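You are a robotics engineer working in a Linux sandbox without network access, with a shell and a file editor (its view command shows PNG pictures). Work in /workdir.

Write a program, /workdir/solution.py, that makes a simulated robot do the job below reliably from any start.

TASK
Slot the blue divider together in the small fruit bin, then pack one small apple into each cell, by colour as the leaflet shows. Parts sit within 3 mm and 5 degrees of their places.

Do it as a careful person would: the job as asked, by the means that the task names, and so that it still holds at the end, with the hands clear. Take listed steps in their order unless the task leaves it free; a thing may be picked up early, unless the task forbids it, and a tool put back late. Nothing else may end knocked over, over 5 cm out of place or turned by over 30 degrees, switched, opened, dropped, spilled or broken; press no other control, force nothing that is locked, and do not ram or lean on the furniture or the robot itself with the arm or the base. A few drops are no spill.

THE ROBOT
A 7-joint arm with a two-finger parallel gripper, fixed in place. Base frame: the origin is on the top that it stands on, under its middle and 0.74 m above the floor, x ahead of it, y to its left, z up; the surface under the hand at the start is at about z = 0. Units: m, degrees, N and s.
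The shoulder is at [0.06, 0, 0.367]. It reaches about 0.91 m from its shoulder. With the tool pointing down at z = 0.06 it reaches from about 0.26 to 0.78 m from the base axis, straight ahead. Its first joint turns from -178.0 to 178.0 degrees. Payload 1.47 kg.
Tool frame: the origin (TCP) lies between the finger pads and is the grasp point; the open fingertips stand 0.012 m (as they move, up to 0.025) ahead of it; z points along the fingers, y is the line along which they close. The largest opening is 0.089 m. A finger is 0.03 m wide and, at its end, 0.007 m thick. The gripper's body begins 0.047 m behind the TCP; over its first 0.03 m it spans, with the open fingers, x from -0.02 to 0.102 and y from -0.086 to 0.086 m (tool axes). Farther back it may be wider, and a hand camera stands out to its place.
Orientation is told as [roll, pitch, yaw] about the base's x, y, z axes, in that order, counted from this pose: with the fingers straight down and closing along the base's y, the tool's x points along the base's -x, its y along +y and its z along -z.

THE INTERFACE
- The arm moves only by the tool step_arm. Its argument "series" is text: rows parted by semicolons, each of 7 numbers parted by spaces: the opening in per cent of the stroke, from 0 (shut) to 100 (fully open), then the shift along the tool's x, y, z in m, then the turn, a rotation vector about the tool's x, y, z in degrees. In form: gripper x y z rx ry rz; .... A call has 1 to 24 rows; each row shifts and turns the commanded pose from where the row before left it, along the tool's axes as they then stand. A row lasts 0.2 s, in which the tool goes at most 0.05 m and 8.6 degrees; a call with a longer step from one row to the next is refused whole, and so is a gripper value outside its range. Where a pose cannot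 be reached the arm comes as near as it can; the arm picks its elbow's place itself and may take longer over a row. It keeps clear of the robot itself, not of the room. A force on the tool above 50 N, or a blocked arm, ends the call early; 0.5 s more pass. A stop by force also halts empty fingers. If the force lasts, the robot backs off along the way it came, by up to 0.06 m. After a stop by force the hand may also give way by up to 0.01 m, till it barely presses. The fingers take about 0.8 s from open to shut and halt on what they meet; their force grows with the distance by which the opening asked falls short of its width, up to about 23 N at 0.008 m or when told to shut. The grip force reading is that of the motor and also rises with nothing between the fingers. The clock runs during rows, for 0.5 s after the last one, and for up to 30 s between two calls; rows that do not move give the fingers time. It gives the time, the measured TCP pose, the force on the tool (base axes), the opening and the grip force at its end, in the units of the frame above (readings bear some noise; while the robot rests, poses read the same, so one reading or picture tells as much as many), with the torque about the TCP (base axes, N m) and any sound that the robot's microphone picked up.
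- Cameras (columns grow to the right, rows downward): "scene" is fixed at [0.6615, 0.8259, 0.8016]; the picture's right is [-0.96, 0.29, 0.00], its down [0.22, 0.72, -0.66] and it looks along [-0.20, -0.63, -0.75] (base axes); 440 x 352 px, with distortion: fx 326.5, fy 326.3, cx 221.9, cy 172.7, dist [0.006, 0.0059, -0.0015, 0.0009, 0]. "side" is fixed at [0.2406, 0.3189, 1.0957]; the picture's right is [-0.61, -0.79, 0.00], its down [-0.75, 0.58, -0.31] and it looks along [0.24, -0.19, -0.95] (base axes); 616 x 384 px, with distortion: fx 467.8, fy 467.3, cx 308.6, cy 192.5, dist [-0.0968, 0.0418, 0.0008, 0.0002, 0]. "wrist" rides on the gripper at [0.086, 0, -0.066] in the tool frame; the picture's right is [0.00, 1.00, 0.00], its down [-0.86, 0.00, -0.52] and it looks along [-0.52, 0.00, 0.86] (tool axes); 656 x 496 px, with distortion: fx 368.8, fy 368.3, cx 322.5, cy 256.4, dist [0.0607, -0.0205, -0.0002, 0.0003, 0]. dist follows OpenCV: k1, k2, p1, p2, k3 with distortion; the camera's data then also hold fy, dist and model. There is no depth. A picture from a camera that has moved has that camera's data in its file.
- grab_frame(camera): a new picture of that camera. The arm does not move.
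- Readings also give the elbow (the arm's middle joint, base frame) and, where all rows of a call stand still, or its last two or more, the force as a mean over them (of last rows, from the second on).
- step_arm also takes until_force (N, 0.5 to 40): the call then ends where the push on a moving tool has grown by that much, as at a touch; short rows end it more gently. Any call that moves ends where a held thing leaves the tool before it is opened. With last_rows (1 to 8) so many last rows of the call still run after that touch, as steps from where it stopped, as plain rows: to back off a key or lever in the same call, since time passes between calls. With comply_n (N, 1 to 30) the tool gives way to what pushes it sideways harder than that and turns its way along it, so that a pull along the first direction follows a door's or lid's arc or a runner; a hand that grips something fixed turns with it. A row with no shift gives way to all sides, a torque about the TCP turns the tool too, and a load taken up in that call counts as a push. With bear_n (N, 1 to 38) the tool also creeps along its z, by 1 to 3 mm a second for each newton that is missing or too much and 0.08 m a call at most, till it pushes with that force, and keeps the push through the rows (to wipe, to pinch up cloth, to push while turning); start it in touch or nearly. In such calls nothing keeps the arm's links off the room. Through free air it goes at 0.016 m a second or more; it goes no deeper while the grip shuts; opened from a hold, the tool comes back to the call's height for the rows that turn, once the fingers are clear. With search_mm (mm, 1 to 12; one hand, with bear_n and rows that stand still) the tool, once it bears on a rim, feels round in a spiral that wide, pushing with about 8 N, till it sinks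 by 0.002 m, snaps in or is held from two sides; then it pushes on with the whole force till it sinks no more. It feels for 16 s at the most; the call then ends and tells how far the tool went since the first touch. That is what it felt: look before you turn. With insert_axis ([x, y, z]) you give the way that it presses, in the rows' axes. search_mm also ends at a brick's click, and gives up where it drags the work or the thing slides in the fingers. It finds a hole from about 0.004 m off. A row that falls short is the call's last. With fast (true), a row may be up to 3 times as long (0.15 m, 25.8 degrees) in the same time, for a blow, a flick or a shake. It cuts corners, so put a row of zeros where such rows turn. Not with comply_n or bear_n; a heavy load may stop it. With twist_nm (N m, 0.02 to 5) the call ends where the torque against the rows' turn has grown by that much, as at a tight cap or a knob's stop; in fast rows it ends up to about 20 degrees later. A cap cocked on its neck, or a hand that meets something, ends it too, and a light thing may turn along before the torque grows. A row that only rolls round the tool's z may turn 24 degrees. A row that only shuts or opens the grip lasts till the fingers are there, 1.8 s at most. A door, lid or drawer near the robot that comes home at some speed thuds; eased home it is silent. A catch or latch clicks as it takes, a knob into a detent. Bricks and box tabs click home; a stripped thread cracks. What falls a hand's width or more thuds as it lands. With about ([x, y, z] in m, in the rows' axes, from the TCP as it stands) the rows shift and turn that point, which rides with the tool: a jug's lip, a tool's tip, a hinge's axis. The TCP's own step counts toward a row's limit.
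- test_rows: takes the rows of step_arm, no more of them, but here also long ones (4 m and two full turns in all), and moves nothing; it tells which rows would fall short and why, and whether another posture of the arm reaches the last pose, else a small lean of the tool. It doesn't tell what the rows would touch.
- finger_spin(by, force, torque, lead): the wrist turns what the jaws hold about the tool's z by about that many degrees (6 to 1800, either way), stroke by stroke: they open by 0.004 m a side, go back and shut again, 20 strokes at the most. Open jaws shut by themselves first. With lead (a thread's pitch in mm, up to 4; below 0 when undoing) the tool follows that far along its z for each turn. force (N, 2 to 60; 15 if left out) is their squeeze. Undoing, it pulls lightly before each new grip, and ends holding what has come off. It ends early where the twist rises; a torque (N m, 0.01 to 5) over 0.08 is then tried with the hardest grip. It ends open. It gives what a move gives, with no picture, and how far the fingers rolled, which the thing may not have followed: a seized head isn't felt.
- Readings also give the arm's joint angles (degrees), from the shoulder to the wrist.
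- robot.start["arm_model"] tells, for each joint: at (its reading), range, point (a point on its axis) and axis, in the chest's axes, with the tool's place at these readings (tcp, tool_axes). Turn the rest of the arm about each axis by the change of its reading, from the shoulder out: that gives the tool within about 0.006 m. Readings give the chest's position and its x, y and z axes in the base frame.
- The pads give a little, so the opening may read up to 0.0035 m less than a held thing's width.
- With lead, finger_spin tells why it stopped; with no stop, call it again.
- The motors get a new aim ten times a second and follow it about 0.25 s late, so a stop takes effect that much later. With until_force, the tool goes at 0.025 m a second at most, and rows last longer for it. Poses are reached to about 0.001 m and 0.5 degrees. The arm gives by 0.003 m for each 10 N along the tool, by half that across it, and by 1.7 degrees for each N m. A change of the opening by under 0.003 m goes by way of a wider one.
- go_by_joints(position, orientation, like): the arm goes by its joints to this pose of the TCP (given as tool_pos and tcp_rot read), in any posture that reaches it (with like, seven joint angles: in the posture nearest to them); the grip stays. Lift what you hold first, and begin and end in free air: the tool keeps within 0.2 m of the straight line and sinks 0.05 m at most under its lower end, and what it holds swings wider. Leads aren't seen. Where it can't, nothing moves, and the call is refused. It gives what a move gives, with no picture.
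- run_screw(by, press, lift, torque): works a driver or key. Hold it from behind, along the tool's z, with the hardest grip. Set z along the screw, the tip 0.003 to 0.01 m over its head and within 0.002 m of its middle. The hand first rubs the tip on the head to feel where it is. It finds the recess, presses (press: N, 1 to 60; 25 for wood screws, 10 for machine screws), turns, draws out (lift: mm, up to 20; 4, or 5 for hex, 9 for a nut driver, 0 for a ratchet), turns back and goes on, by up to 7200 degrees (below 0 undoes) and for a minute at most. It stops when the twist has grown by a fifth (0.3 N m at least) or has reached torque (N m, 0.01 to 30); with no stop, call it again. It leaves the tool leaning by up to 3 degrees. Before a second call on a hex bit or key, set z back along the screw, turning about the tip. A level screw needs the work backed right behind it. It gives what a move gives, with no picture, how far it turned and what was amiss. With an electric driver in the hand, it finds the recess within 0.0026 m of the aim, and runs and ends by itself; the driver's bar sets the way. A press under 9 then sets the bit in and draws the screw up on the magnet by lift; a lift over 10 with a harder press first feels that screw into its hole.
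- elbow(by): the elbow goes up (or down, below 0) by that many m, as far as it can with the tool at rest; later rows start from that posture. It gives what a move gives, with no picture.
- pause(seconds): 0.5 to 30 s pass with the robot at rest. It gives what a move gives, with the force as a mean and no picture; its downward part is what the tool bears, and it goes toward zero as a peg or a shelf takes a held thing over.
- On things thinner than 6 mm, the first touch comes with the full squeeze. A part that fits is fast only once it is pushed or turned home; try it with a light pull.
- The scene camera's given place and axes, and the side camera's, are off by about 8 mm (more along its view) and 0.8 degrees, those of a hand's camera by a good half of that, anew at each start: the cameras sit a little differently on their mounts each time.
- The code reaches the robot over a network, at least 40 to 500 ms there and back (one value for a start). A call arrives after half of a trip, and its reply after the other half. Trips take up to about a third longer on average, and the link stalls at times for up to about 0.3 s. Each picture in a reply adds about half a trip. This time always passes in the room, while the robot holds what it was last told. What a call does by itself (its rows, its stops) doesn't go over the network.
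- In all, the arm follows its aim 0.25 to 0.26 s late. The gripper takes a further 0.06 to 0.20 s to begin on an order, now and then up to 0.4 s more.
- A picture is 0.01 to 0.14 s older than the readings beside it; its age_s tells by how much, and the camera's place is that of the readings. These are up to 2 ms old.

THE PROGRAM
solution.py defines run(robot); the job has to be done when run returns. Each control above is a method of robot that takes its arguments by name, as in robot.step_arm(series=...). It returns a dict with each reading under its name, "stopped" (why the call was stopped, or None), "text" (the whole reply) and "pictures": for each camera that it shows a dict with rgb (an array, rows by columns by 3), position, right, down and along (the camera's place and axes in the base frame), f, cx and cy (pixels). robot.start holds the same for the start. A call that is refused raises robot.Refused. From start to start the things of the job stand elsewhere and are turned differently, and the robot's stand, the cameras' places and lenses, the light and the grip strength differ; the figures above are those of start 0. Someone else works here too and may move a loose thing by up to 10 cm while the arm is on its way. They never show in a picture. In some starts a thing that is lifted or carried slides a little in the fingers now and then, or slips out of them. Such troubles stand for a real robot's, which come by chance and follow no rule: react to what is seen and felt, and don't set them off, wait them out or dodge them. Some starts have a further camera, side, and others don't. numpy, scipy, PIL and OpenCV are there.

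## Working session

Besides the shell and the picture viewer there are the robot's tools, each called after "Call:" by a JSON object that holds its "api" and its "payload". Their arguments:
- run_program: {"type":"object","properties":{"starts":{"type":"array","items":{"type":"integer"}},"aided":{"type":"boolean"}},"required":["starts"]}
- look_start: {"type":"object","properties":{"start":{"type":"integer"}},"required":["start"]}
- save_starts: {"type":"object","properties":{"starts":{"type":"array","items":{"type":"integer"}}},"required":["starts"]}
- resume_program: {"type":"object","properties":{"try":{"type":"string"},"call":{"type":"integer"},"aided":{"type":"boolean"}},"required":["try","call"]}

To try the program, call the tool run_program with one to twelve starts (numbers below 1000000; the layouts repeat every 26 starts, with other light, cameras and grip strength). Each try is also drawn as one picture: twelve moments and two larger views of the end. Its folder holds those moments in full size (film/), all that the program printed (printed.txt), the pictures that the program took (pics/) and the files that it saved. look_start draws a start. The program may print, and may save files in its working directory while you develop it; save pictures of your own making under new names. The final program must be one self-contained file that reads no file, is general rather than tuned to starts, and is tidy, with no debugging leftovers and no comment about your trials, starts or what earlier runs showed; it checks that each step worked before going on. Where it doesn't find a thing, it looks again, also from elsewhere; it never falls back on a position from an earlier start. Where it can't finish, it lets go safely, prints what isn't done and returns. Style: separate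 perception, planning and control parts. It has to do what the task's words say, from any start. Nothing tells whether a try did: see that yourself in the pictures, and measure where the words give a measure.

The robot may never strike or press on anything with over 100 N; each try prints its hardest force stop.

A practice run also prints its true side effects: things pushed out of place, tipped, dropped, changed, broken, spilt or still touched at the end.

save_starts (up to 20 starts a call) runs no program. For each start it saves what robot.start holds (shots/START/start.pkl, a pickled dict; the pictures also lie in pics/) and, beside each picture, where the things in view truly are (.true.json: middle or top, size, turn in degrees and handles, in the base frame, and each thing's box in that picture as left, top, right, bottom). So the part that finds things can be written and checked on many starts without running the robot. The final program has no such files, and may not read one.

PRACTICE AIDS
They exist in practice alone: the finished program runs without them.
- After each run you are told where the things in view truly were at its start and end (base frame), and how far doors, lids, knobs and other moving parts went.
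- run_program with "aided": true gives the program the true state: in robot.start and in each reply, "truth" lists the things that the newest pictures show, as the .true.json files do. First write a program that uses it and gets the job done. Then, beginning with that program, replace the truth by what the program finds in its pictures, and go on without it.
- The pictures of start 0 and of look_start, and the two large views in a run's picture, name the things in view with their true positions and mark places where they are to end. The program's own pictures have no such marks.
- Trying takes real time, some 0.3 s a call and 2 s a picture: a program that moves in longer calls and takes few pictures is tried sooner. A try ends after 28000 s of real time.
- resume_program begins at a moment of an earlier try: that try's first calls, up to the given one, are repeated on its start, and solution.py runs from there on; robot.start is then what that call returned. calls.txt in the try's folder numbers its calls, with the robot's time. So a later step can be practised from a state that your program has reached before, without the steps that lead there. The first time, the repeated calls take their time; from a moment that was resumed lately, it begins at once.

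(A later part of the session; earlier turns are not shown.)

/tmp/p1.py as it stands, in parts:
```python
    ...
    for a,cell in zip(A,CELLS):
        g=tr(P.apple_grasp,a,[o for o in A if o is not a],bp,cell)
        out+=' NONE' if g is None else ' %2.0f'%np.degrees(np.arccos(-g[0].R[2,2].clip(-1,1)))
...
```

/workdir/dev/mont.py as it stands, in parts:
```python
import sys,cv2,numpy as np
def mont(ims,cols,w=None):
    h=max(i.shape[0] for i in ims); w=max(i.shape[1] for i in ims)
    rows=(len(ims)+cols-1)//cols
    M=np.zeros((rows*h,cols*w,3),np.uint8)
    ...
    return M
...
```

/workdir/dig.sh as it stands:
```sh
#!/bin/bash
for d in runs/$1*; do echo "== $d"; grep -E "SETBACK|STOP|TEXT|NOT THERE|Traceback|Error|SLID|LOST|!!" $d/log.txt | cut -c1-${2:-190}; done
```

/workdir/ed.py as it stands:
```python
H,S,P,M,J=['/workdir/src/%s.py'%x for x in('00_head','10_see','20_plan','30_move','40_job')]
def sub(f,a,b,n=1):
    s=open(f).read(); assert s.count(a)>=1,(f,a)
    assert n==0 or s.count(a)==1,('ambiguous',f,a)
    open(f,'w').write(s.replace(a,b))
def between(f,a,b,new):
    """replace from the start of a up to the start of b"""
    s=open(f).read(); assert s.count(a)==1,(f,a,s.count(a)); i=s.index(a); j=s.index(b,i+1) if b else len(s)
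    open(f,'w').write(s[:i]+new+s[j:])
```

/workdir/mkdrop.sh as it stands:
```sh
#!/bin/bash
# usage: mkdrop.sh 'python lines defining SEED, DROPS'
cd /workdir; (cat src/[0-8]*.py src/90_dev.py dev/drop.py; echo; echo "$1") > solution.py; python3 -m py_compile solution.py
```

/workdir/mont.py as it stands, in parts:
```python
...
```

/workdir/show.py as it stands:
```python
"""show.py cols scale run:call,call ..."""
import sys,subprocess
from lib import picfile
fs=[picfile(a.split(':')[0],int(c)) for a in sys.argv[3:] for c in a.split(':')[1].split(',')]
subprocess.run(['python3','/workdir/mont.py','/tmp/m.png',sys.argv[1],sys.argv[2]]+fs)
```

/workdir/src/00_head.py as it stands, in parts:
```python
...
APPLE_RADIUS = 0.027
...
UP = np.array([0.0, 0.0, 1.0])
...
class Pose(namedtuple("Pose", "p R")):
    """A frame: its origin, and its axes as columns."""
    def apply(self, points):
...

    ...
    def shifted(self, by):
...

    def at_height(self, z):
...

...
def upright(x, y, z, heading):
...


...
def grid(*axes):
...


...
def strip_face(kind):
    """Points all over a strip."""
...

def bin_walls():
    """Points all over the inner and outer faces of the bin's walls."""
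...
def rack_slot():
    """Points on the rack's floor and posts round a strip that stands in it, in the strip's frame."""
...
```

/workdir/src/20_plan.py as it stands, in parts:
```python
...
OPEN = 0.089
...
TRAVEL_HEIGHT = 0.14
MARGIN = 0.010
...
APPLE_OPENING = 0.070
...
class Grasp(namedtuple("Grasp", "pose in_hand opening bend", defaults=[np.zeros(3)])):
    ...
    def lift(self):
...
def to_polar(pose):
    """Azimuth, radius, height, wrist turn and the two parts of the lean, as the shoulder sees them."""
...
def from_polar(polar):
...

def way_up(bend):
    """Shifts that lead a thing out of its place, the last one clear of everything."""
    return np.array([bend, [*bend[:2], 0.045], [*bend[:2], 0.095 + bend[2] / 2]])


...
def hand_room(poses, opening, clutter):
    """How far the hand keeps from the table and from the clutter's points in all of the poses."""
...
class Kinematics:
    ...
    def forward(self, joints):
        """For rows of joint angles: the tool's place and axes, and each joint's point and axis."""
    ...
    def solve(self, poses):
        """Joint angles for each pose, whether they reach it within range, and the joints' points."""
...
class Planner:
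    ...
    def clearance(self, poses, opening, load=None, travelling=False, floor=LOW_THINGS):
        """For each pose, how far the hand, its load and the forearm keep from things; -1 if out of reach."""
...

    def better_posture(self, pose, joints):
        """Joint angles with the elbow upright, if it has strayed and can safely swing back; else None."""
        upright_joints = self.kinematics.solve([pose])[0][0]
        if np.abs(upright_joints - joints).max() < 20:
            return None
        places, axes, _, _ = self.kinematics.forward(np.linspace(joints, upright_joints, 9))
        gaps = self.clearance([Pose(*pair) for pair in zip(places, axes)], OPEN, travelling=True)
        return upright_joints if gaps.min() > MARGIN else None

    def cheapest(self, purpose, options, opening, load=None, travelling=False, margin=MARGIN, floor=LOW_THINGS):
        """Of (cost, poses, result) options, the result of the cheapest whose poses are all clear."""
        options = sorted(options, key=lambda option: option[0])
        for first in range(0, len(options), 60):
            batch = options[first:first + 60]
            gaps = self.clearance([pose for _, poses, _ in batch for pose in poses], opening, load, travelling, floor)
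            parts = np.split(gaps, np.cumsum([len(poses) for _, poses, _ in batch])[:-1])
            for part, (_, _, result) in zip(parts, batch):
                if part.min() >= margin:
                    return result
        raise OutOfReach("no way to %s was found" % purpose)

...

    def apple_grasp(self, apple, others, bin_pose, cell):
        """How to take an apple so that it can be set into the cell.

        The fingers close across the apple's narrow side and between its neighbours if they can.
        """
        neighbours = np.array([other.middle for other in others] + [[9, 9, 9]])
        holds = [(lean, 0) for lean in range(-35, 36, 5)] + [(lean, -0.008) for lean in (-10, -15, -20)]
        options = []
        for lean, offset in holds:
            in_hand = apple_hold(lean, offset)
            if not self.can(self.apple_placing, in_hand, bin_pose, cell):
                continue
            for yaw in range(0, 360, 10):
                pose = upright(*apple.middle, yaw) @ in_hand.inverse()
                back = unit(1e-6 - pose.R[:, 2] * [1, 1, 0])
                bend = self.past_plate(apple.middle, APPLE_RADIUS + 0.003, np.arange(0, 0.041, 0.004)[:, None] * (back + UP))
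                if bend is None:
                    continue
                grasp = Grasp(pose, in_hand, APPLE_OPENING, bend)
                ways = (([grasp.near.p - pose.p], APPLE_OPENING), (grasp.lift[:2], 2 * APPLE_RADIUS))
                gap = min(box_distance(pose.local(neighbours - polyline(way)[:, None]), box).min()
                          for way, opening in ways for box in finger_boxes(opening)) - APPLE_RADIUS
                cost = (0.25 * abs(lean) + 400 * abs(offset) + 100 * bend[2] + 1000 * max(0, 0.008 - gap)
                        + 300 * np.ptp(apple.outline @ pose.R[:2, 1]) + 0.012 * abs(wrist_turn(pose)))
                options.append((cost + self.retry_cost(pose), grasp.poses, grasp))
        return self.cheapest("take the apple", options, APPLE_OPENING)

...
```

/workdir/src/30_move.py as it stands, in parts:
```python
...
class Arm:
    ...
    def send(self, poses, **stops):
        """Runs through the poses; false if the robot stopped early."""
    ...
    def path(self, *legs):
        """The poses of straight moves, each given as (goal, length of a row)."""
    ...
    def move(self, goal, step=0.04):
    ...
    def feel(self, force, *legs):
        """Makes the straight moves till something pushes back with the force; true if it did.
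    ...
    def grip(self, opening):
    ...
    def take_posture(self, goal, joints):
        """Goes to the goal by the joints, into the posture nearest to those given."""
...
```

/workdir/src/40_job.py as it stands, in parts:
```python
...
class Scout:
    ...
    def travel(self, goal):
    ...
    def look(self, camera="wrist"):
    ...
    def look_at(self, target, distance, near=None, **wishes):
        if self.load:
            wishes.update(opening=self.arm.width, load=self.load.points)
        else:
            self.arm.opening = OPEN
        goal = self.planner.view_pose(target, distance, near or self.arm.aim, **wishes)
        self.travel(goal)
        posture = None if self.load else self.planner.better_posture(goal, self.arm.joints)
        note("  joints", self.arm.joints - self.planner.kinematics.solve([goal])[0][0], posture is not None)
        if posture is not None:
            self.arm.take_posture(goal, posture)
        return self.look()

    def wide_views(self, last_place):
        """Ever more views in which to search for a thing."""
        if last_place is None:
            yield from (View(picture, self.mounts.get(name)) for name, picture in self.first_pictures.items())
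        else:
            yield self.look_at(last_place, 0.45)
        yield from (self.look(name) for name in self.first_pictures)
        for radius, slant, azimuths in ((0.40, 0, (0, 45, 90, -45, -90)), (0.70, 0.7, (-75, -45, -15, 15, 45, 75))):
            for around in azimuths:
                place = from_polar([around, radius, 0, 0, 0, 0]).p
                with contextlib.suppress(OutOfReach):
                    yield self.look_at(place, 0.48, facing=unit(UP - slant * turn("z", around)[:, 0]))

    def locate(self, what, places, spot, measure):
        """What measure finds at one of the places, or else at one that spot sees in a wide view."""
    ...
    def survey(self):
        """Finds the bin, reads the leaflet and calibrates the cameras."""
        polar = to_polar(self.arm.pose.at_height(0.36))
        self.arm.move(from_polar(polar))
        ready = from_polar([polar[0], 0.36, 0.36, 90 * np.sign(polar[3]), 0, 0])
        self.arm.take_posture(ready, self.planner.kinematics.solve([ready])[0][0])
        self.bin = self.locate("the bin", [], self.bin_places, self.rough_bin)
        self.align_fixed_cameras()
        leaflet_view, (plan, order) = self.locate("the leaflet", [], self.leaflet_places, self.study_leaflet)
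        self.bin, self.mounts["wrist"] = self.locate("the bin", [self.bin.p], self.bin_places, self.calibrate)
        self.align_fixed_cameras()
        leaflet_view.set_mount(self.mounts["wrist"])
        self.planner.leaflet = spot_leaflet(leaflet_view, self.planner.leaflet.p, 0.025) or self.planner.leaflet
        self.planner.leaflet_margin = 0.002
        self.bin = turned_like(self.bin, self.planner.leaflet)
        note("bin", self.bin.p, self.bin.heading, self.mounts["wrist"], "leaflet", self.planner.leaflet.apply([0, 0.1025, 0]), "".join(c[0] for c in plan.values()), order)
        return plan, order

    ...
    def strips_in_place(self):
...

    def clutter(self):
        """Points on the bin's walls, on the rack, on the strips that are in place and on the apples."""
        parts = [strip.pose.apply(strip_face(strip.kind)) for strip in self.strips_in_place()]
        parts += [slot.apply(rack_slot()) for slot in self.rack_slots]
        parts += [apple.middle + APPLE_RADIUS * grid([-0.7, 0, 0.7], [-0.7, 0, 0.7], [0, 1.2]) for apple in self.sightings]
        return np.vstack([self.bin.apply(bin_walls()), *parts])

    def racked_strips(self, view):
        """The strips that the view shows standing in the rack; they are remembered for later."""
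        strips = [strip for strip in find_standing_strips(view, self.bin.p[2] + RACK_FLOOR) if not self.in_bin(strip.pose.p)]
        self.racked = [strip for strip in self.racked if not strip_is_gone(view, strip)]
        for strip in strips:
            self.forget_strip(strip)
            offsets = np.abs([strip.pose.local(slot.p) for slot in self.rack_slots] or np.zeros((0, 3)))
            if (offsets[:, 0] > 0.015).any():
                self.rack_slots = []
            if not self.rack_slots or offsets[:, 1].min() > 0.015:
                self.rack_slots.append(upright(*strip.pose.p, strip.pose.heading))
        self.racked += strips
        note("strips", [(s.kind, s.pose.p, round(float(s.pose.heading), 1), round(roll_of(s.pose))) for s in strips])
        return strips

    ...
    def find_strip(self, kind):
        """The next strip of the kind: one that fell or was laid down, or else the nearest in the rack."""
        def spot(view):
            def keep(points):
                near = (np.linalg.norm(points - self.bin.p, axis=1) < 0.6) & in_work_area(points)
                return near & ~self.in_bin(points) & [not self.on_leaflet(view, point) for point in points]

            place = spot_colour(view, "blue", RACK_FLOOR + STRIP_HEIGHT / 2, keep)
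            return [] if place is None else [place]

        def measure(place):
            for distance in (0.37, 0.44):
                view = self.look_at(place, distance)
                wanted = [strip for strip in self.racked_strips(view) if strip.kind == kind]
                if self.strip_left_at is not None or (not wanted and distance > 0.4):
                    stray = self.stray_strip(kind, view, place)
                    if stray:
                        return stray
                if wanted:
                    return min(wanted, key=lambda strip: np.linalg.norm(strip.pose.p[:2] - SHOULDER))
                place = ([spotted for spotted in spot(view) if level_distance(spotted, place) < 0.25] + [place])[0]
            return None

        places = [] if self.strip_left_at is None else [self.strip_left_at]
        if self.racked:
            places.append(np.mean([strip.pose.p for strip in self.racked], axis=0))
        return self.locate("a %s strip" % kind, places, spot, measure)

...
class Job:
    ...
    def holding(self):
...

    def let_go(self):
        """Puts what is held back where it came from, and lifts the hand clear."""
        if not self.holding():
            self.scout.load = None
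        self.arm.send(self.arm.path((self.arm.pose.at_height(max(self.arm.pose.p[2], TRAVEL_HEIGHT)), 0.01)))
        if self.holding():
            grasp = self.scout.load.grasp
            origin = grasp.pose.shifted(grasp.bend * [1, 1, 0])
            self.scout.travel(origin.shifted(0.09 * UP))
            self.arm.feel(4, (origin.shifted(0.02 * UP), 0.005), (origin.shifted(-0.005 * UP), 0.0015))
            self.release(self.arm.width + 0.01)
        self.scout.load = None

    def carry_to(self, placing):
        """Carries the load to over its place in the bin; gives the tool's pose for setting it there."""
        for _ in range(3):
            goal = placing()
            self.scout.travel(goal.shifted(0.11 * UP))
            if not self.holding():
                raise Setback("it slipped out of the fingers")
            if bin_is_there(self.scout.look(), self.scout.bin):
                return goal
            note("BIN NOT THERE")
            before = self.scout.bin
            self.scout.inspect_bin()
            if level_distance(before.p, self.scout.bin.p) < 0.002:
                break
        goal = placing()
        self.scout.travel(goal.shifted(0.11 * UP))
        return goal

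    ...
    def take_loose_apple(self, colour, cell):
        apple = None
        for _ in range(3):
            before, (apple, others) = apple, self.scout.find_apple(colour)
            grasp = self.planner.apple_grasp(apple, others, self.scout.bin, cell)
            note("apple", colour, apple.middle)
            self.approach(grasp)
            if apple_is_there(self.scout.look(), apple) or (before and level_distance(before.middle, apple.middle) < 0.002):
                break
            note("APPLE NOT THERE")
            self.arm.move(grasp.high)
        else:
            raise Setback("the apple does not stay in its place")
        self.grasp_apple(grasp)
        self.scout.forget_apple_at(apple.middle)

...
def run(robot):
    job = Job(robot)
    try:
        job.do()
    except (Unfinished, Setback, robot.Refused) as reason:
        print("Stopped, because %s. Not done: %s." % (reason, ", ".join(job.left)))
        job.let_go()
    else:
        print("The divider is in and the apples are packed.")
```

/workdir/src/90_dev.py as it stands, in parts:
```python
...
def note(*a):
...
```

```bash
cd /workdir && python3 - <<'EOF'
from ed import *
between(P,'    def better_posture(','    def cheapest(','''    def posture(self, pose):
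        """The joint angles for the pose with the elbow upright."""
        return self.kinematics.solve([pose])[0][0]

    def can_swing(self, joints, other_joints):
        places, axes, _, _ = self.kinematics.forward(np.linspace(joints, other_joints, 9))
        return self.clearance([Pose(*pair) for pair in zip(places, axes)], OPEN, travelling=True).min() > MARGIN

''')
sub(P,'''def way_up(bend):''','''def ready_pose(near):
    """A pose in the open air, not far round from the one given."""
    around, _, _, wrist, _, _ = to_polar(near)
    return from_polar([around, 0.36, 0.36, 90 * np.sign(wrist), 0, 0])


def way_up(bend):''')
between(J,'''        posture = None if self.load else''','''    def wide_views''','''        if not self.load:
            self.straighten_elbow(goal)
        return self.look()

    def straighten_elbow(self, here):
        """Swings the elbow upright if it has strayed: here, or in the open air if there is no room here."""
        posture = self.planner.posture(here)
        stray = np.abs(posture - self.arm.joints).max()
        note("  joints", self.arm.joints - posture)
        if stray > 20 and self.planner.can_swing(self.arm.joints, posture):
            self.arm.take_posture(here, posture)
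        elif stray > 60:
            note("!! POSTURE")
            ready = ready_pose(here)
            self.travel(ready)
            self.arm.take_posture(ready, self.planner.posture(ready))
            self.travel(here)

''')
between(J,'''        polar = to_polar(self.arm.pose.at_height(0.36))''','''        self.bin = self.locate("the bin", [], self.bin_places, self.rough_bin)''','''        ready = ready_pose(self.arm.pose)
        self.arm.move(self.arm.pose.at_height(ready.p[2]))
        self.arm.take_posture(ready, self.planner.posture(ready))
''')
between(J,'''    def clutter(self):''','''    def racked_strips''','''    def fixtures(self):
        """Points on the bin's walls, on the rack and on the strips that are in place."""
        parts = [strip.pose.apply(strip_face(strip.kind)) for strip in self.strips_in_place()]
        return np.vstack([self.bin.apply(bin_walls()), *parts, *[slot.apply(rack_slot()) for slot in self.rack_slots]])

    def clutter(self):
        """Points on the fixtures and on the apples."""
        ball = APPLE_RADIUS * grid([-0.7, 0, 0.7], [-0.7, 0, 0.7], [0, 1.2])
        return np.vstack([self.fixtures(), *[apple.middle + ball for apple in self.sightings]])

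''')
sub(J,'''        if self.racked:
            places.append(np.mean([strip.pose.p for strip in self.racked], axis=0))
''','''        if self.rack_slots:
            places += [np.mean([pose.p for pose in [strip.pose for strip in self.racked] or self.rack_slots], axis=0), self.bin.p]
''')
between(J,'''    def let_go(self):''','''    def carry_to(''','''    def lift_clear(self):
        self.arm.send(self.arm.path((self.arm.pose.at_height(max(self.arm.pose.p[2], TRAVEL_HEIGHT)), 0.01)))

    def let_go(self):
        """Puts what is held back where it came from, or else down where it is, and lifts the hand clear."""
        self.lift_clear()
        if self.holding():
            grasp = self.scout.load.grasp
            with contextlib.suppress(Setback):
                self.scout.travel(grasp.pose.shifted(grasp.lift[-1]))
            origin = self.arm.aim.at_height(grasp.pose.p[2])
            self.arm.feel(4, (origin.shifted(0.02 * UP), 0.005), (origin.shifted(-0.005 * UP), 0.0015))
            self.arm.grip(self.arm.width + 0.01)
            self.lift_clear()
        self.scout.load = None

''')
sub(J,'self.planner.apple_grasp(apple, others, self.scout.bin, cell)','self.planner.apple_grasp(apple, others, self.scout.fixtures(), self.scout.bin, cell)')
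sub(P,'def apple_grasp(self, apple, others, bin_pose, cell):','def apple_grasp(self, apple, others, fixtures, bin_pose, cell):')
sub(P,'''        holds = [(lean, 0) for lean in range(-35, 36, 5)]''','''        fixtures = fixtures[np.linalg.norm(fixtures - apple.middle, axis=1) < 0.07]
        holds = [(lean, 0) for lean in range(-35, 36, 5)]''')
sub(P,'''                cost = (0.25 * abs(lean) + 400''','''                if len(fixtures):
                    gap = min(gap, hand_room([pose, grasp.near], APPLE_OPENING, fixtures))
                cost = (0.25 * abs(lean) + 400''')
sub(J,'''    except (Unfinished, Setback, robot.Refused) as reason:
''','''    except Exception as reason:
        note(__import__("traceback").format_exc())
''')
EOF
sed -i 's/P.apple_grasp,a,\[o for o in A if o is not a\],bp,cell/P.apple_grasp,a,[o for o in A if o is not a],bp.apply(bin_walls()),bp,cell/' /tmp/p1.py; python3 /tmp/p1.py "[7,13]"
./mkdrop.sh 'SEED=1
DROPS=lambda r:{("strip",int(r.integers(1,5))):round(float(r.uniform(0.2,1.0)),2), **{("apple",int(k)):round(float(r.uniform(0.1,1.0)),2) for k in r.choice(np.arange(1,10),2,replace=False)}}'
```

```text
 7 (  0,  0, 0) (  0,  0, 0) (  0,  0, 0) (  0,  0, 0) |  0  0  0  0  0  5  0  0 15 2.6 6.7 s
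13 (  0,  0, 0) (  0,  0, 0) (  0,  0, 0) (  0,  0, 0) | 15 10  0  0  0  0  0  0  0 3.4 6.5 s
```

Call:
{"api": "run_program", "payload": {"starts": [52063,52074,52057,52061,52067,52077], "aided": true}}

```text
start 52063: the program ran to its end; ended at 471 s after 259 calls; force stops 0; side effects: none; picture: runs/027_start52063/film.png
truly, at the start (base frame, m): small fruit bin middle [0.357, 0.285, 0.028], turned 6.0 degrees; long divider strip middle [-0.042, 0.303, 0.03], turned 86.0 degrees; short divider strip middle [0.012, 0.3, 0.03], turned 86.0 degrees; long divider strip middle [0.066, 0.296, 0.03], turned 86.0 degrees; short divider strip middle [0.12, 0.293, 0.03], turned 86.0 degrees; small apple middle [0.591, 0.137, 0.03], turned -175.0 degrees; small apple middle [0.671, 0.145, 0.029], turned -108.0 degrees; small apple middle [0.75, 0.151, 0.029], turned -41.0 degrees; small apple middle [0.584, 0.217, 0.029], turned 26.0 degrees; small apple middle [0.664, 0.223, 0.03], turned 93.0 degrees; small apple middle [0.744, 0.229, 0.029], turned 160.0 degrees; small apple middle [0.578, 0.297, 0.03], turned -133.0 degrees; small apple middle [0.658, 0.305, 0.029], turned -66.0 degrees; small apple middle [0.737, 0.31, 0.03], turned 1.0 degrees; packing leaflet middle [0.361, 0.566, 0.133], turned -1.0 degrees; strip rack middle [0.039, 0.298, 0.012], turned -4.0 degrees
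truly, at the end (base frame, m): small fruit bin middle [0.358, 0.285, 0.028], turned 6.0 degrees; long divider strip middle [0.362, 0.246, 0.025], turned 6.0 degrees; short divider strip middle [0.012, 0.3, 0.03], turned 86.0 degrees; long divider strip middle [0.366, 0.198, 0.007], turned 5.0 degrees; short divider strip middle [0.12, 0.292, 0.03], turned 86.0 degrees; small apple middle [0.591, 0.137, 0.03], turned -175.0 degrees; small apple middle [0.671, 0.145, 0.029], turned -108.0 degrees; small apple middle [0.75, 0.151, 0.029], turned -41.0 degrees; small apple middle [0.584, 0.217, 0.029], turned 26.0 degrees; small apple middle [0.664, 0.223, 0.03], turned 93.0 degrees; small apple middle [0.744, 0.229, 0.029], turned 160.0 degrees; small apple middle [0.578, 0.297, 0.03], turned -133.0 degrees; small apple middle [0.658, 0.305, 0.029], turned -66.0 degrees; small apple middle [0.737, 0.31, 0.03], turned 1.0 degrees; apple tray middle [0.664, 0.224, 0.007], turned 5.0 degrees
Stopped, because a long strip could not be set into its grooves. Not done: the divider, packing the apples.

start 52074: the program ran to its end; ended at 1225 s after 697 calls; force stops 0; side effects: none; picture: runs/027_start52074/film.png
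truly, at the start (base frame, m): small fruit bin middle [0.323, 0.329, 0.028], turned 80.0 degrees; long divider strip middle [-0.042, 0.313, 0.03], turned 81.0 degrees; short divider strip middle [0.011, 0.304, 0.03], turned 81.0 degrees; long divider strip middle [0.064, 0.295, 0.03], turned 81.0 degrees; short divider strip middle [0.118, 0.286, 0.03], turned 81.0 degrees; small apple middle [0.573, 0.202, 0.03], turned 150.0 degrees; small apple middle [0.643, 0.163, 0.029], turned -143.0 degrees; small apple middle [0.712, 0.124, 0.029], turned -76.0 degrees; small apple middle [0.612, 0.272, 0.029], turned -9.0 degrees; small apple middle [0.681, 0.232, 0.03], turned 58.0 degrees; small apple middle [0.751, 0.192, 0.029], turned 125.0 degrees; small apple middle [0.653, 0.341, 0.03], turned -168.0 degrees; small apple middle [0.722, 0.303, 0.029], turned -101.0 degrees; small apple middle [0.791, 0.263, 0.03], turned -34.0 degrees; apple tray middle [0.682, 0.232, 0.007], turned -30.0 degrees
truly, at the end (base frame, m): small fruit bin middle [0.323, 0.33, 0.028], turned 80.0 degrees; long divider strip middle [0.284, 0.337, 0.025], turned 80.0 degrees; short divider strip middle [0.331, 0.374, 0.025], turned -10.0 degrees; long divider strip middle [0.361, 0.323, 0.025], turned 80.0 degrees; short divider strip middle [0.315, 0.286, 0.025], turned -10.0 degrees; small apple middle [0.31, 0.243, 0.029], turned -48.0 degrees; small apple middle [0.263, 0.433, 0.03], turned -103.0 degrees; small apple middle [0.385, 0.23, 0.03], turned -60.0 degrees; small apple middle [0.323, 0.329, 0.03], turned -14.0 degrees; small apple middle [0.247, 0.343, 0.031], turned 169.0 degrees; small apple middle [0.231, 0.256, 0.03], turned 150.0 degrees; small apple middle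 [0.401, 0.317, 0.031], turned -68.0 degrees; small apple middle [0.417, 0.402, 0.03], turned 155.0 degrees; small apple middle [0.339, 0.417, 0.031], turned -24.0 degrees; strip rack middle [0.038, 0.3, 0.012], turned -9.0 degrees; packing leaflet middle [0.356, 0.61, 0.133], turned 0.0 degrees
The divider is in and the apples are packed.

start 52057: the program ran to its end; ended at 883 s after 504 calls; force stops 0; side effects: none; picture: runs/027_start52057/film.png
truly, at the start (base frame, m): small fruit bin middle [0.444, -0.044, 0.028], turned -60.0 degrees; long divider strip middle [0.235, 0.299, 0.03], turned 44.0 degrees; short divider strip middle [0.273, 0.26, 0.03], turned 44.0 degrees; long divider strip middle [0.31, 0.221, 0.03], turned 44.0 degrees; short divider strip middle [0.348, 0.182, 0.03], turned 44.0 degrees; small apple middle [0.592, -0.244, 0.03], turned 118.0 degrees; small apple middle [0.63, -0.315, 0.029], turned -175.0 degrees; small apple middle [0.668, -0.384, 0.029], turned -108.0 degrees; small apple middle [0.662, -0.206, 0.029], turned -41.0 degrees; small apple middle [0.7, -0.277, 0.03], turned 26.0 degrees; small apple middle [0.737, -0.348, 0.029], turned 93.0 degrees; small apple middle [0.734, -0.169, 0.03], turned 160.0 degrees; small apple middle [0.772, -0.239, 0.029], turned -133.0 degrees; small apple middle [0.808, -0.31, 0.03], turned -66.0 degrees
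truly, at the end (base frame, m): small fruit bin middle [0.444, -0.04, 0.028], turned -59.0 degrees; long divider strip middle [0.477, -0.02, 0.026], turned -59.0 degrees; short divider strip middle [0.422, -0.002, 0.025], turned 31.0 degrees; long divider strip middle [0.411, -0.06, 0.025], turned -59.0 degrees; short divider strip middle [0.466, -0.078, 0.025], turned 31.0 degrees; small apple middle [0.552, -0.099, 0.046], turned -16.0 degrees; small apple middle [0.331, -0.005, 0.03], turned -179.0 degrees; small apple middle [0.422, -0.156, 0.03], turned -83.0 degrees; small apple middle [0.662, -0.206, 0.029], turned -41.0 degrees; small apple middle [0.7, -0.277, 0.03], turned 26.0 degrees; small apple middle [0.56, -0.054, 0.029], turned 180.0 degrees; small apple middle [0.734, -0.169, 0.03], turned 160.0 degrees; small apple middle [0.468, 0.077, 0.03], turned -123.0 degrees; small apple middle [0.809, -0.31, 0.03], turned -66.0 degrees; packing leaflet middle [0.694, 0.145, 0.133], turned -44.0 degrees; strip rack middle [0.292, 0.24, 0.012], turned -46.0 degrees
Stopped, because a yellow apple could not be set into its cell. Not done: packing the apples.

start 52061: the program ran to its end; ended at 1156 s after 679 calls; force stops 0; side effects: none; picture: runs/027_start52061/film.png
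truly, at the start (base frame, m): small fruit bin middle [0.451, -0.032, 0.028], turned -137.0 degrees; long divider strip middle [0.199, 0.266, 0.03], turned 43.0 degrees; short divider strip middle [0.236, 0.227, 0.03], turned 43.0 degrees; long divider strip middle [0.273, 0.187, 0.03], turned 43.0 degrees; short divider strip middle [0.31, 0.148, 0.03], turned 43.0 degrees; small apple middle [0.517, -0.315, 0.03], turned 121.0 degrees; small apple middle [0.56, -0.384, 0.029], turned -172.0 degrees; small apple middle [0.6, -0.451, 0.029], turned -105.0 degrees; small apple middle [0.585, -0.273, 0.029], turned -38.0 degrees; small apple middle [0.627, -0.342, 0.03], turned 29.0 degrees; small apple middle [0.668, -0.412, 0.029], turned 96.0 degrees; small apple middle [0.655, -0.233, 0.03], turned 163.0 degrees; small apple middle [0.697, -0.301, 0.029], turned -130.0 degrees; small apple middle [0.737, -0.369, 0.03], turned -63.0 degrees; apple tray middle [0.627, -0.342, 0.007], turned -59.0 degrees
truly, at the end (base frame, m): small fruit bin middle [0.45, -0.032, 0.028], turned -138.0 degrees; long divider strip middle [0.476, -0.061, 0.025], turned 42.0 degrees; short divider strip middle [0.482, -0.003, 0.025], turned -48.0 degrees; long divider strip middle [0.424, -0.004, 0.025], turned 42.0 degrees; short divider strip middle [0.417, -0.062, 0.025], turned -48.0 degrees; small apple middle [0.397, 0.025, 0.031], turned 142.0 degrees; small apple middle [0.568, -0.031, 0.03], turned 161.0 degrees; small apple middle [0.436, -0.148, 0.03], turned -63.0 degrees; small apple middle [0.448, -0.032, 0.03], turned -21.0 degrees; small apple middle [0.501, -0.09, 0.031], turned 51.0 degrees; small apple middle [0.332, -0.036, 0.03], turned 113.0 degrees;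 small apple middle [0.516, 0.027, 0.031], turned 160.0 degrees; small apple middle [0.464, 0.085, 0.029], turned 101.0 degrees; small apple middle [0.385, -0.091, 0.031], turned -61.0 degrees; strip rack middle [0.25, 0.212, 0.012], turned -47.0 degrees; packing leaflet middle [0.695, 0.134, 0.133], turned -53.0 degrees
The divider is in and the apples are packed.

start 52067: the program ran to its end; ended at 1040 s after 649 calls; force stops 0; side effects: none; picture: runs/027_start52067/film.png
truly, at the start (base frame, m): small fruit bin middle [0.584, 0.12, 0.028], turned -135.0 degrees; long divider strip middle [0.798, 0.409, 0.03], turned -36.0 degrees; short divider strip middle [0.767, 0.365, 0.03], turned -36.0 degrees; long divider strip middle [0.735, 0.321, 0.03], turned -36.0 degrees; short divider strip middle [0.704, 0.277, 0.03], turned -36.0 degrees; small apple middle [0.312, 0.054, 0.03], turned 54.0 degrees; small apple middle [0.265, -0.012, 0.029], turned 121.0 degrees; small apple middle [0.219, -0.076, 0.029], turned -172.0 degrees; small apple middle [0.377, 0.008, 0.029], turned -105.0 degrees; small apple middle [0.33, -0.057, 0.03], turned -38.0 degrees; small apple middle [0.282, -0.123, 0.029], turned 29.0 degrees; small apple middle [0.441, -0.041, 0.03], turned 96.0 degrees; small apple middle [0.395, -0.106, 0.029], turned 163.0 degrees; small apple middle [0.348, -0.169, 0.03], turned -130.0 degrees; strip rack middle [0.751, 0.343, 0.012], turned -126.0 degrees; apple tray middle [0.33, -0.058, 0.007], turned -126.0 degrees
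truly, at the end (base frame, m): small fruit bin middle [0.585, 0.121, 0.028], turned -135.0 degrees; long divider strip middle [0.612, 0.094, 0.025], turned 45.0 degrees; short divider strip middle [0.553, 0.091, 0.025], turned -45.0 degrees; long divider strip middle [0.557, 0.149, 0.025], turned 45.0 degrees; short divider strip middle [0.616, 0.153, 0.025], turned -45.0 degrees; small apple middle [0.529, 0.176, 0.031], turned 139.0 degrees; small apple middle [0.468, 0.114, 0.028], turned 60.0 degrees; small apple middle [0.579, 0.004, 0.03], turned -164.0 degrees; small apple middle [0.585, 0.123, 0.03], turned -120.0 degrees; small apple middle [0.64, 0.068, 0.031], turned -33.0 degrees; small apple middle [0.704, 0.129, 0.03], turned -124.0 degrees; small apple middle [0.648, 0.183, 0.031], turned 96.0 degrees; small apple middle [0.594, 0.239, 0.03], turned 168.0 degrees; small apple middle [0.523, 0.059, 0.031], turned -91.0 degrees; apple tray middle [0.33, -0.058, 0.007], turned -126.0 degrees; packing leaflet middle [0.821, -0.049, 0.133], turned -136.0 degrees
The divider is in and the apples are packed.

start 52077: the program ran to its end; ended at 807 s after 525 calls; force stops 0; side effects: none; picture: runs/027_start52077/film.png
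truly, at the start (base frame, m): small fruit bin middle [0.351, 0.28, 0.028], turned -83.0 degrees; long divider strip middle [-0.031, 0.304, 0.03], turned 113.0 degrees; short divider strip middle [0.019, 0.325, 0.03], turned 113.0 degrees; long divider strip middle [0.069, 0.346, 0.03], turned 113.0 degrees; short divider strip middle [0.119, 0.367, 0.03], turned 113.0 degrees; small apple middle [0.571, 0.221, 0.03], turned -180.0 degrees; small apple middle [0.651, 0.222, 0.029], turned -113.0 degrees; small apple middle [0.73, 0.223, 0.029], turned -46.0 degrees; small apple middle [0.57, 0.301, 0.029], turned 21.0 degrees; small apple middle [0.65, 0.301, 0.03], turned 88.0 degrees; small apple middle [0.841, 0.178, 0.025], turned 122.0 degrees; small apple middle [0.57, 0.381, 0.03], turned -138.0 degrees; small apple middle [0.65, 0.382, 0.029], turned -71.0 degrees; small apple middle [0.729, 0.382, 0.03], turned -4.0 degrees
truly, at the end (base frame, m): small fruit bin middle [0.351, 0.279, 0.028], turned -83.0 degrees; long divider strip middle [0.312, 0.274, 0.025], turned 97.0 degrees; short divider strip middle [0.346, 0.322, 0.025], turned 7.0 degrees; long divider strip middle [0.39, 0.283, 0.025], turned 97.0 degrees; short divider strip middle [0.357, 0.234, 0.025], turned 7.0 degrees; small apple middle [0.343, 0.259, 0.034], turned 112.0 degrees; small apple middle [0.264, 0.357, 0.03], turned -91.0 degrees; small apple middle [0.417, 0.37, 0.029], turned 172.0 degrees; small apple middle [0.57, 0.301, 0.029], turned 21.0 degrees; small apple middle [0.65, 0.301, 0.03], turned 88.0 degrees; small apple middle [0.441, 0.199, 0.03], turned 133.0 degrees; small apple middle [0.57, 0.381, 0.03], turned -138.0 degrees; small apple middle [0.285,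 0.183, 0.03], turned -59.0 degrees; small apple middle [0.729, 0.382, 0.03], turned -4.0 degrees; apple tray middle [0.65, 0.301, 0.007], turned 0.0 degrees; packing leaflet middle [0.466, 0.584, 0.133], turned 3.0 degrees
Stopped, because a yellow apple could not be set into its cell. Not done: packing the apples.
```

```bash
cd /workdir; ./dig.sh 027 150
```

```text
== runs/027_start52057
[148 271s] !! DROP at [ 0.4551 -0.003   0.1538] share 0.77
[150 275s] SETBACK the arm stopped: dropped on purpose
[326 583s] !! DROP at [ 0.6008 -0.1277  0.1517] share 0.8
[328 586s] SETBACK the arm stopped: dropped on purpose
[446 778s] !! DROP at [ 0.5498 -0.1263  0.1417] share 0.32
[448 781s] SETBACK the arm stopped: dropped on purpose
[457 795s] SETBACK the fingers met something beside the apple
[465 808s] SETBACK the fingers met something beside the apple
[472 820s] SETBACK the fingers met something beside the apple
[485 846s] BIN NOT THERE
[493 858s] SETBACK the apple met something above the cell's floor
[503 881s] Traceback (most recent call last):
== runs/027_start52061
[152 272s] !! DROP at [ 0.4172 -0.0415  0.1558] share 0.91
[154 275s] SETBACK the arm stopped: dropped on purpose
[234 408s] !! DROP at [0.488  0.0663 0.1516] share 0.96
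[236 411s] SETBACK the arm stopped: dropped on purpose
[299 521s] !! DROP at [0.4616 0.0855 0.1486] share 0.64
[300 522s]   TEXT ['heard: thud']
[301 524s] SETBACK the arm stopped: dropped on purpose
== runs/027_start52063
[41 81s] !! DROP at [0.3602 0.2478 0.1586] share 1.0
[43 84s] SETBACK the arm stopped: dropped on purpose
[57 105s] SETBACK no way to take the strip by its edges was found
[68 122s] SETBACK no way to take the strip by its edges was found
[80 142s] SETBACK no way to take the strip by its edges was found
[157 288s] SETBACK no way to take the strip by its edges was found
[168 308s] SETBACK no way to take the strip by its edges was found
[179 327s] SETBACK no way to take the strip by its edges was found
[190 347s] SETBACK no way to take the strip by its edges was found
[202 368s] SETBACK no way to take the strip by its edges was found
[213 387s] SETBACK no way to take the strip by its edges was found
[224 408s] SETBACK no way to take the strip by its edges was found
[235 427s] SETBACK no way to take the strip by its edges was found
[246 446s] SETBACK no way to take the strip by its edges was found
[257 466s] SETBACK no way to take the strip by its edges was found
[258 469s] Traceback (most recent call last):
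== runs/027_start52067
[37 56s] !! DROP at [0.5858 0.1707 0.1535] share 0.84
[39 59s] SETBACK the arm stopped: dropped on purpose
[325 530s] !! DROP at [0.7036 0.1273 0.1548] share 0.34
[327 534s] SETBACK the arm stopped: dropped on purpose
[412 677s] !! DROP at [0.4675 0.1128 0.1525] share 0.83
[413 678s]   TEXT ['heard: thud']
[414 680s] SETBACK the arm stopped: dropped on purpose
[567 921s] !! POSTURE
== runs/027_start52074
[40 74s] !! DROP at [0.2519 0.3603 0.1521] share 0.6
[42 77s] SETBACK the arm stopped: dropped on purpose
[233 426s] !! DROP at [0.4553 0.2219 0.1479] share 0.77
[235 430s] SETBACK the arm stopped: dropped on purpose
[356 636s] APPLE NOT THERE
[396 703s] !! DROP at [0.3361 0.243  0.147 ] share 0.85
[398 706s] SETBACK the arm stopped: dropped on purpose
[410 726s] SETBACK the fingers met something beside the apple
== runs/027_start52077
[114 188s] !! DROP at [0.1584 0.3656 0.1525] share 0.44
[116 190s] SETBACK the arm stopped: dropped on purpose
[308 482s] !! DROP at [0.4159 0.3771 0.1565] share 0.67
[310 486s] SETBACK the arm stopped: dropped on purpose
[390 604s] !! DROP at [0.4024 0.3458 0.1507] share 0.74
[392 607s] SETBACK the arm stopped: dropped on purpose
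[481 739s] SETBACK the fingers met something beside the apple
[491 752s] SETBACK the fingers met something beside the apple
[501 769s] SETBACK the fingers met something beside the apple
[511 786s] SETBACK the fingers met something beside the apple
[521 802s] SETBACK the fingers met something beside the apple
[524 806s] Traceback (most recent call last):
```

```bash
cd /workdir && python3 show.py 3 0.8 027_start52063:48,90,170 027_start52057:452,490,503 027_start52077:396,477,524; grep -A12 "^\[448" runs/027_start52057/log.txt | grep -v joints | cut -c1-220; grep -A14 "^\[470" runs/027_start52077/log.txt | grep -v joints | cut -c1-220;  grep -E "stray fit" runs/027_start52063/log.txt | head -6
```

```text
[448 781s] SETBACK the arm stopped: dropped on purpose
[451 784s] bin moved [-0.1021 -0.1267  0.    ] 0.0
[451 784s] packed r(-1, 1)[-1.1  1.3] r(-1, -1)[-1.  -1.3] r(1, -1)[ 1.1 -0.6] y(1, 1)[ 22.9 -28. ]
[457 795s] SETBACK the fingers met something beside the apple
[460 799s] bin moved [-0.2244  0.3157  0.    ] -0.01
[460 799s] packed r(-1, 1)[-1.2  1.3] r(1, -1)[ 1.2 -0.6] r(-1, -1)[-1.1 -1.3] y(1, 1)[ 19.8 -19.9]
[465 808s] SETBACK the fingers met something beside the apple
[468 813s] bin moved [ 0.0387 -0.2463  0.    ] 0.01
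[468 813s] packed r(-1, 1)[-1.1  1.3] r(1, -1)[ 1.3 -0.7] r(-1, -1)[-0.9 -1.2] y(1, 1)[  0.3 -15.2]
[472 820s] SETBACK the fingers met something beside the apple
[57 105s]   stray fit long [0.3655 0.1981 0.0072] 5.2 pitch -0.0 roll 89.5 [0.2838 0.6145 7.6123]
[68 122s]   stray fit long [0.3656 0.1983 0.0071] -174.8 pitch 0.0 roll 90.4 [0.2633 0.5671 5.9569]
[80 142s]   stray fit long [0.3656 0.1982 0.0075] 5.2 pitch 0.1 roll 88.6 [0.2352 0.523  5.1179]
[91 159s]   stray fit long [0.3656 0.1995 0.0119] 5.2 pitch 0.0 roll 69.9 [0.6523 2.7831 4.1331]
[99 173s]   stray fit long [0.3654 0.1996 0.0124] 5.2 pitch 0.0 roll 68.3 [0.7075 3.0017 3.9495]
[157 288s]   stray fit long [0.3656 0.1979 0.0073] -174.8 pitch 0.2 roll 90.2 [0.2631 0.4544 1.1279]
```

View /tmp/m.png

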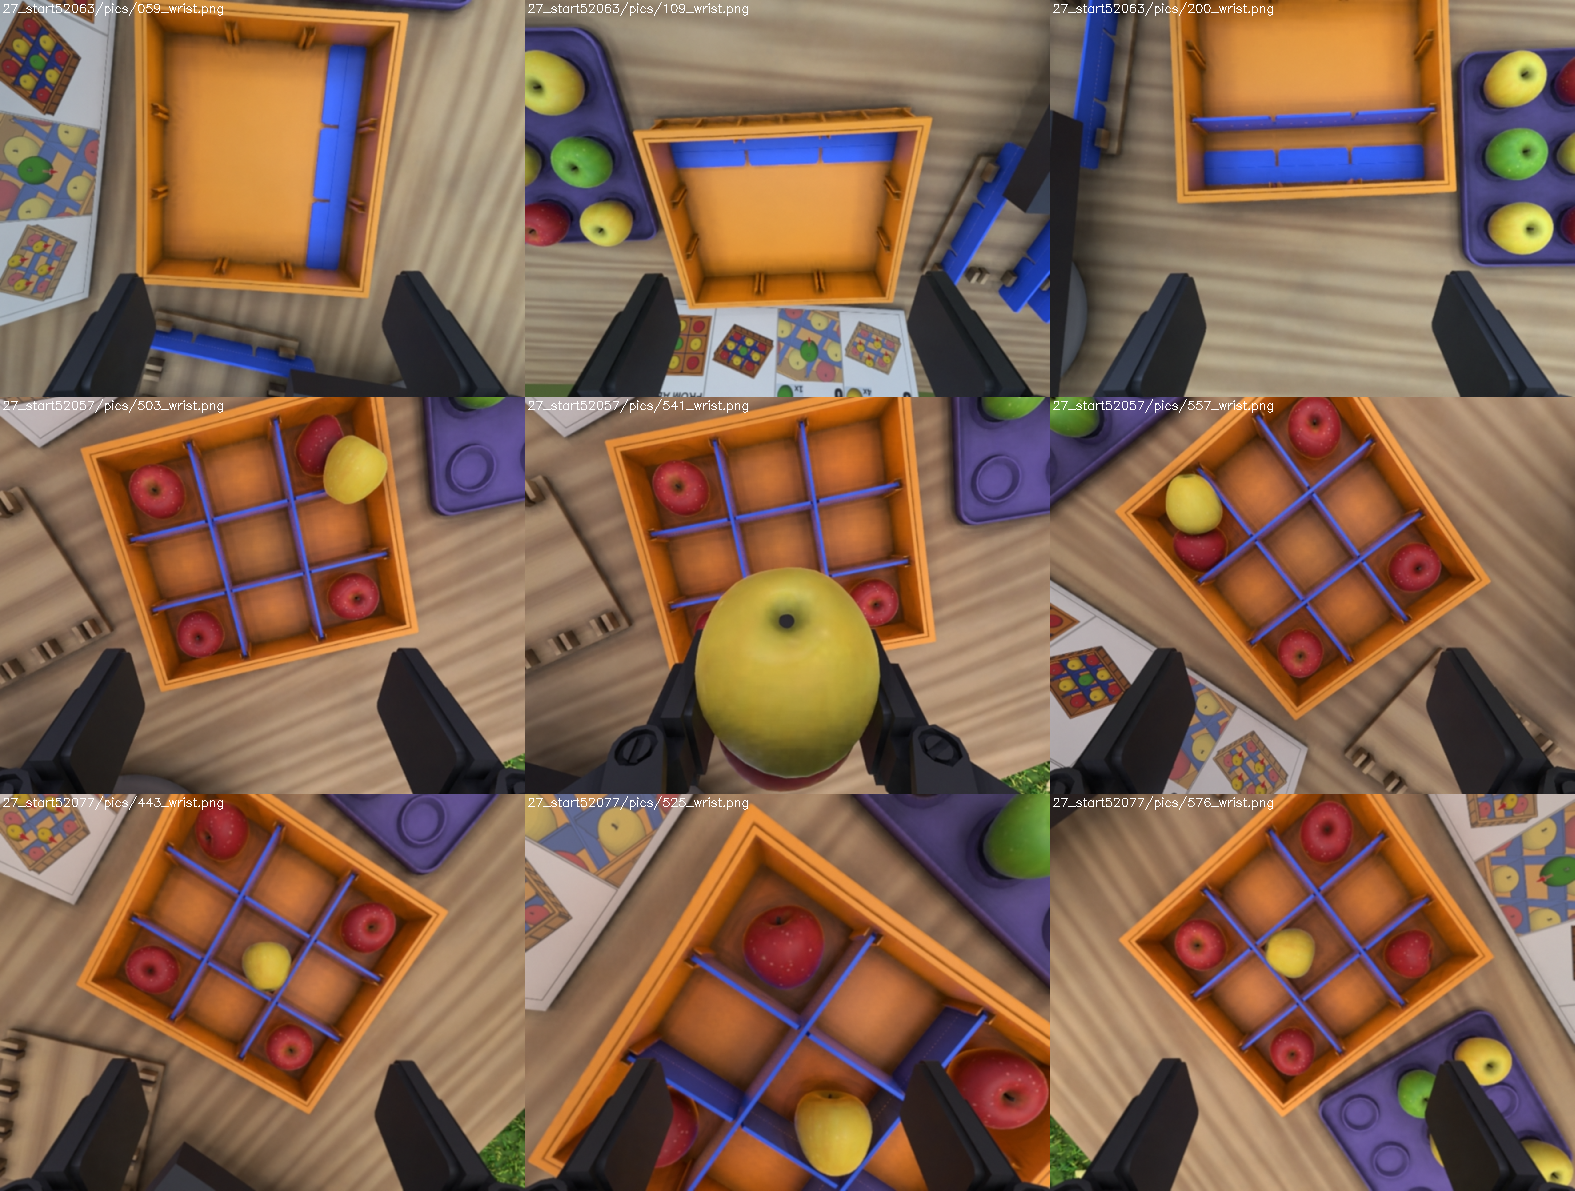

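```bash
cd /workdir && for d in runs/01[3-9]* runs/02[01]*; do [ -f $d/log.txt ] || continue; n=$(grep -c "gripped" $d/log.txt); l=$(grep -E "gripped|left the tool" $d/log.txt | grep -v SETBACK | awk '/gripped/{k++; t=$2} /left the tool/{printf "slip at lift %d (%s -> %s) ", k, t, $2}'); echo "$d lifts=$n $l"; done | awk '{n+=substr($2,7)} /slip/{print} END{print NR, n}'; grep -h "truth in hand" runs/02[01]*/log.txt | wc -l;  grep -h "left the tool" runs/0*/log.txt | head -3 | cut -c1-250
```

```text
runs/020_start52005 lifts=15 slip at lift 2 (125s] -> 128s]) 
runs/020_start52020 lifts=13 slip at lift 2 (114s] -> 117s]) 
runs/020_start52023 lifts=21 slip at lift 2 (137s] -> 141s]) 
runs/021_start52050 lifts=2 slip at lift 2 (141s] -> 150s]) 
35 388
939
[77 128s]   STOP stopped in row 14: the held thing left the tool; the commanded pose is now the measured one
[77 128s] SETBACK the arm stopped: stopped in row 14: the held thing left the tool; the commanded pose is now the measured one
[69 117s]   STOP stopped in row 12: the held thing left the tool; the commanded pose is now the measured one
```

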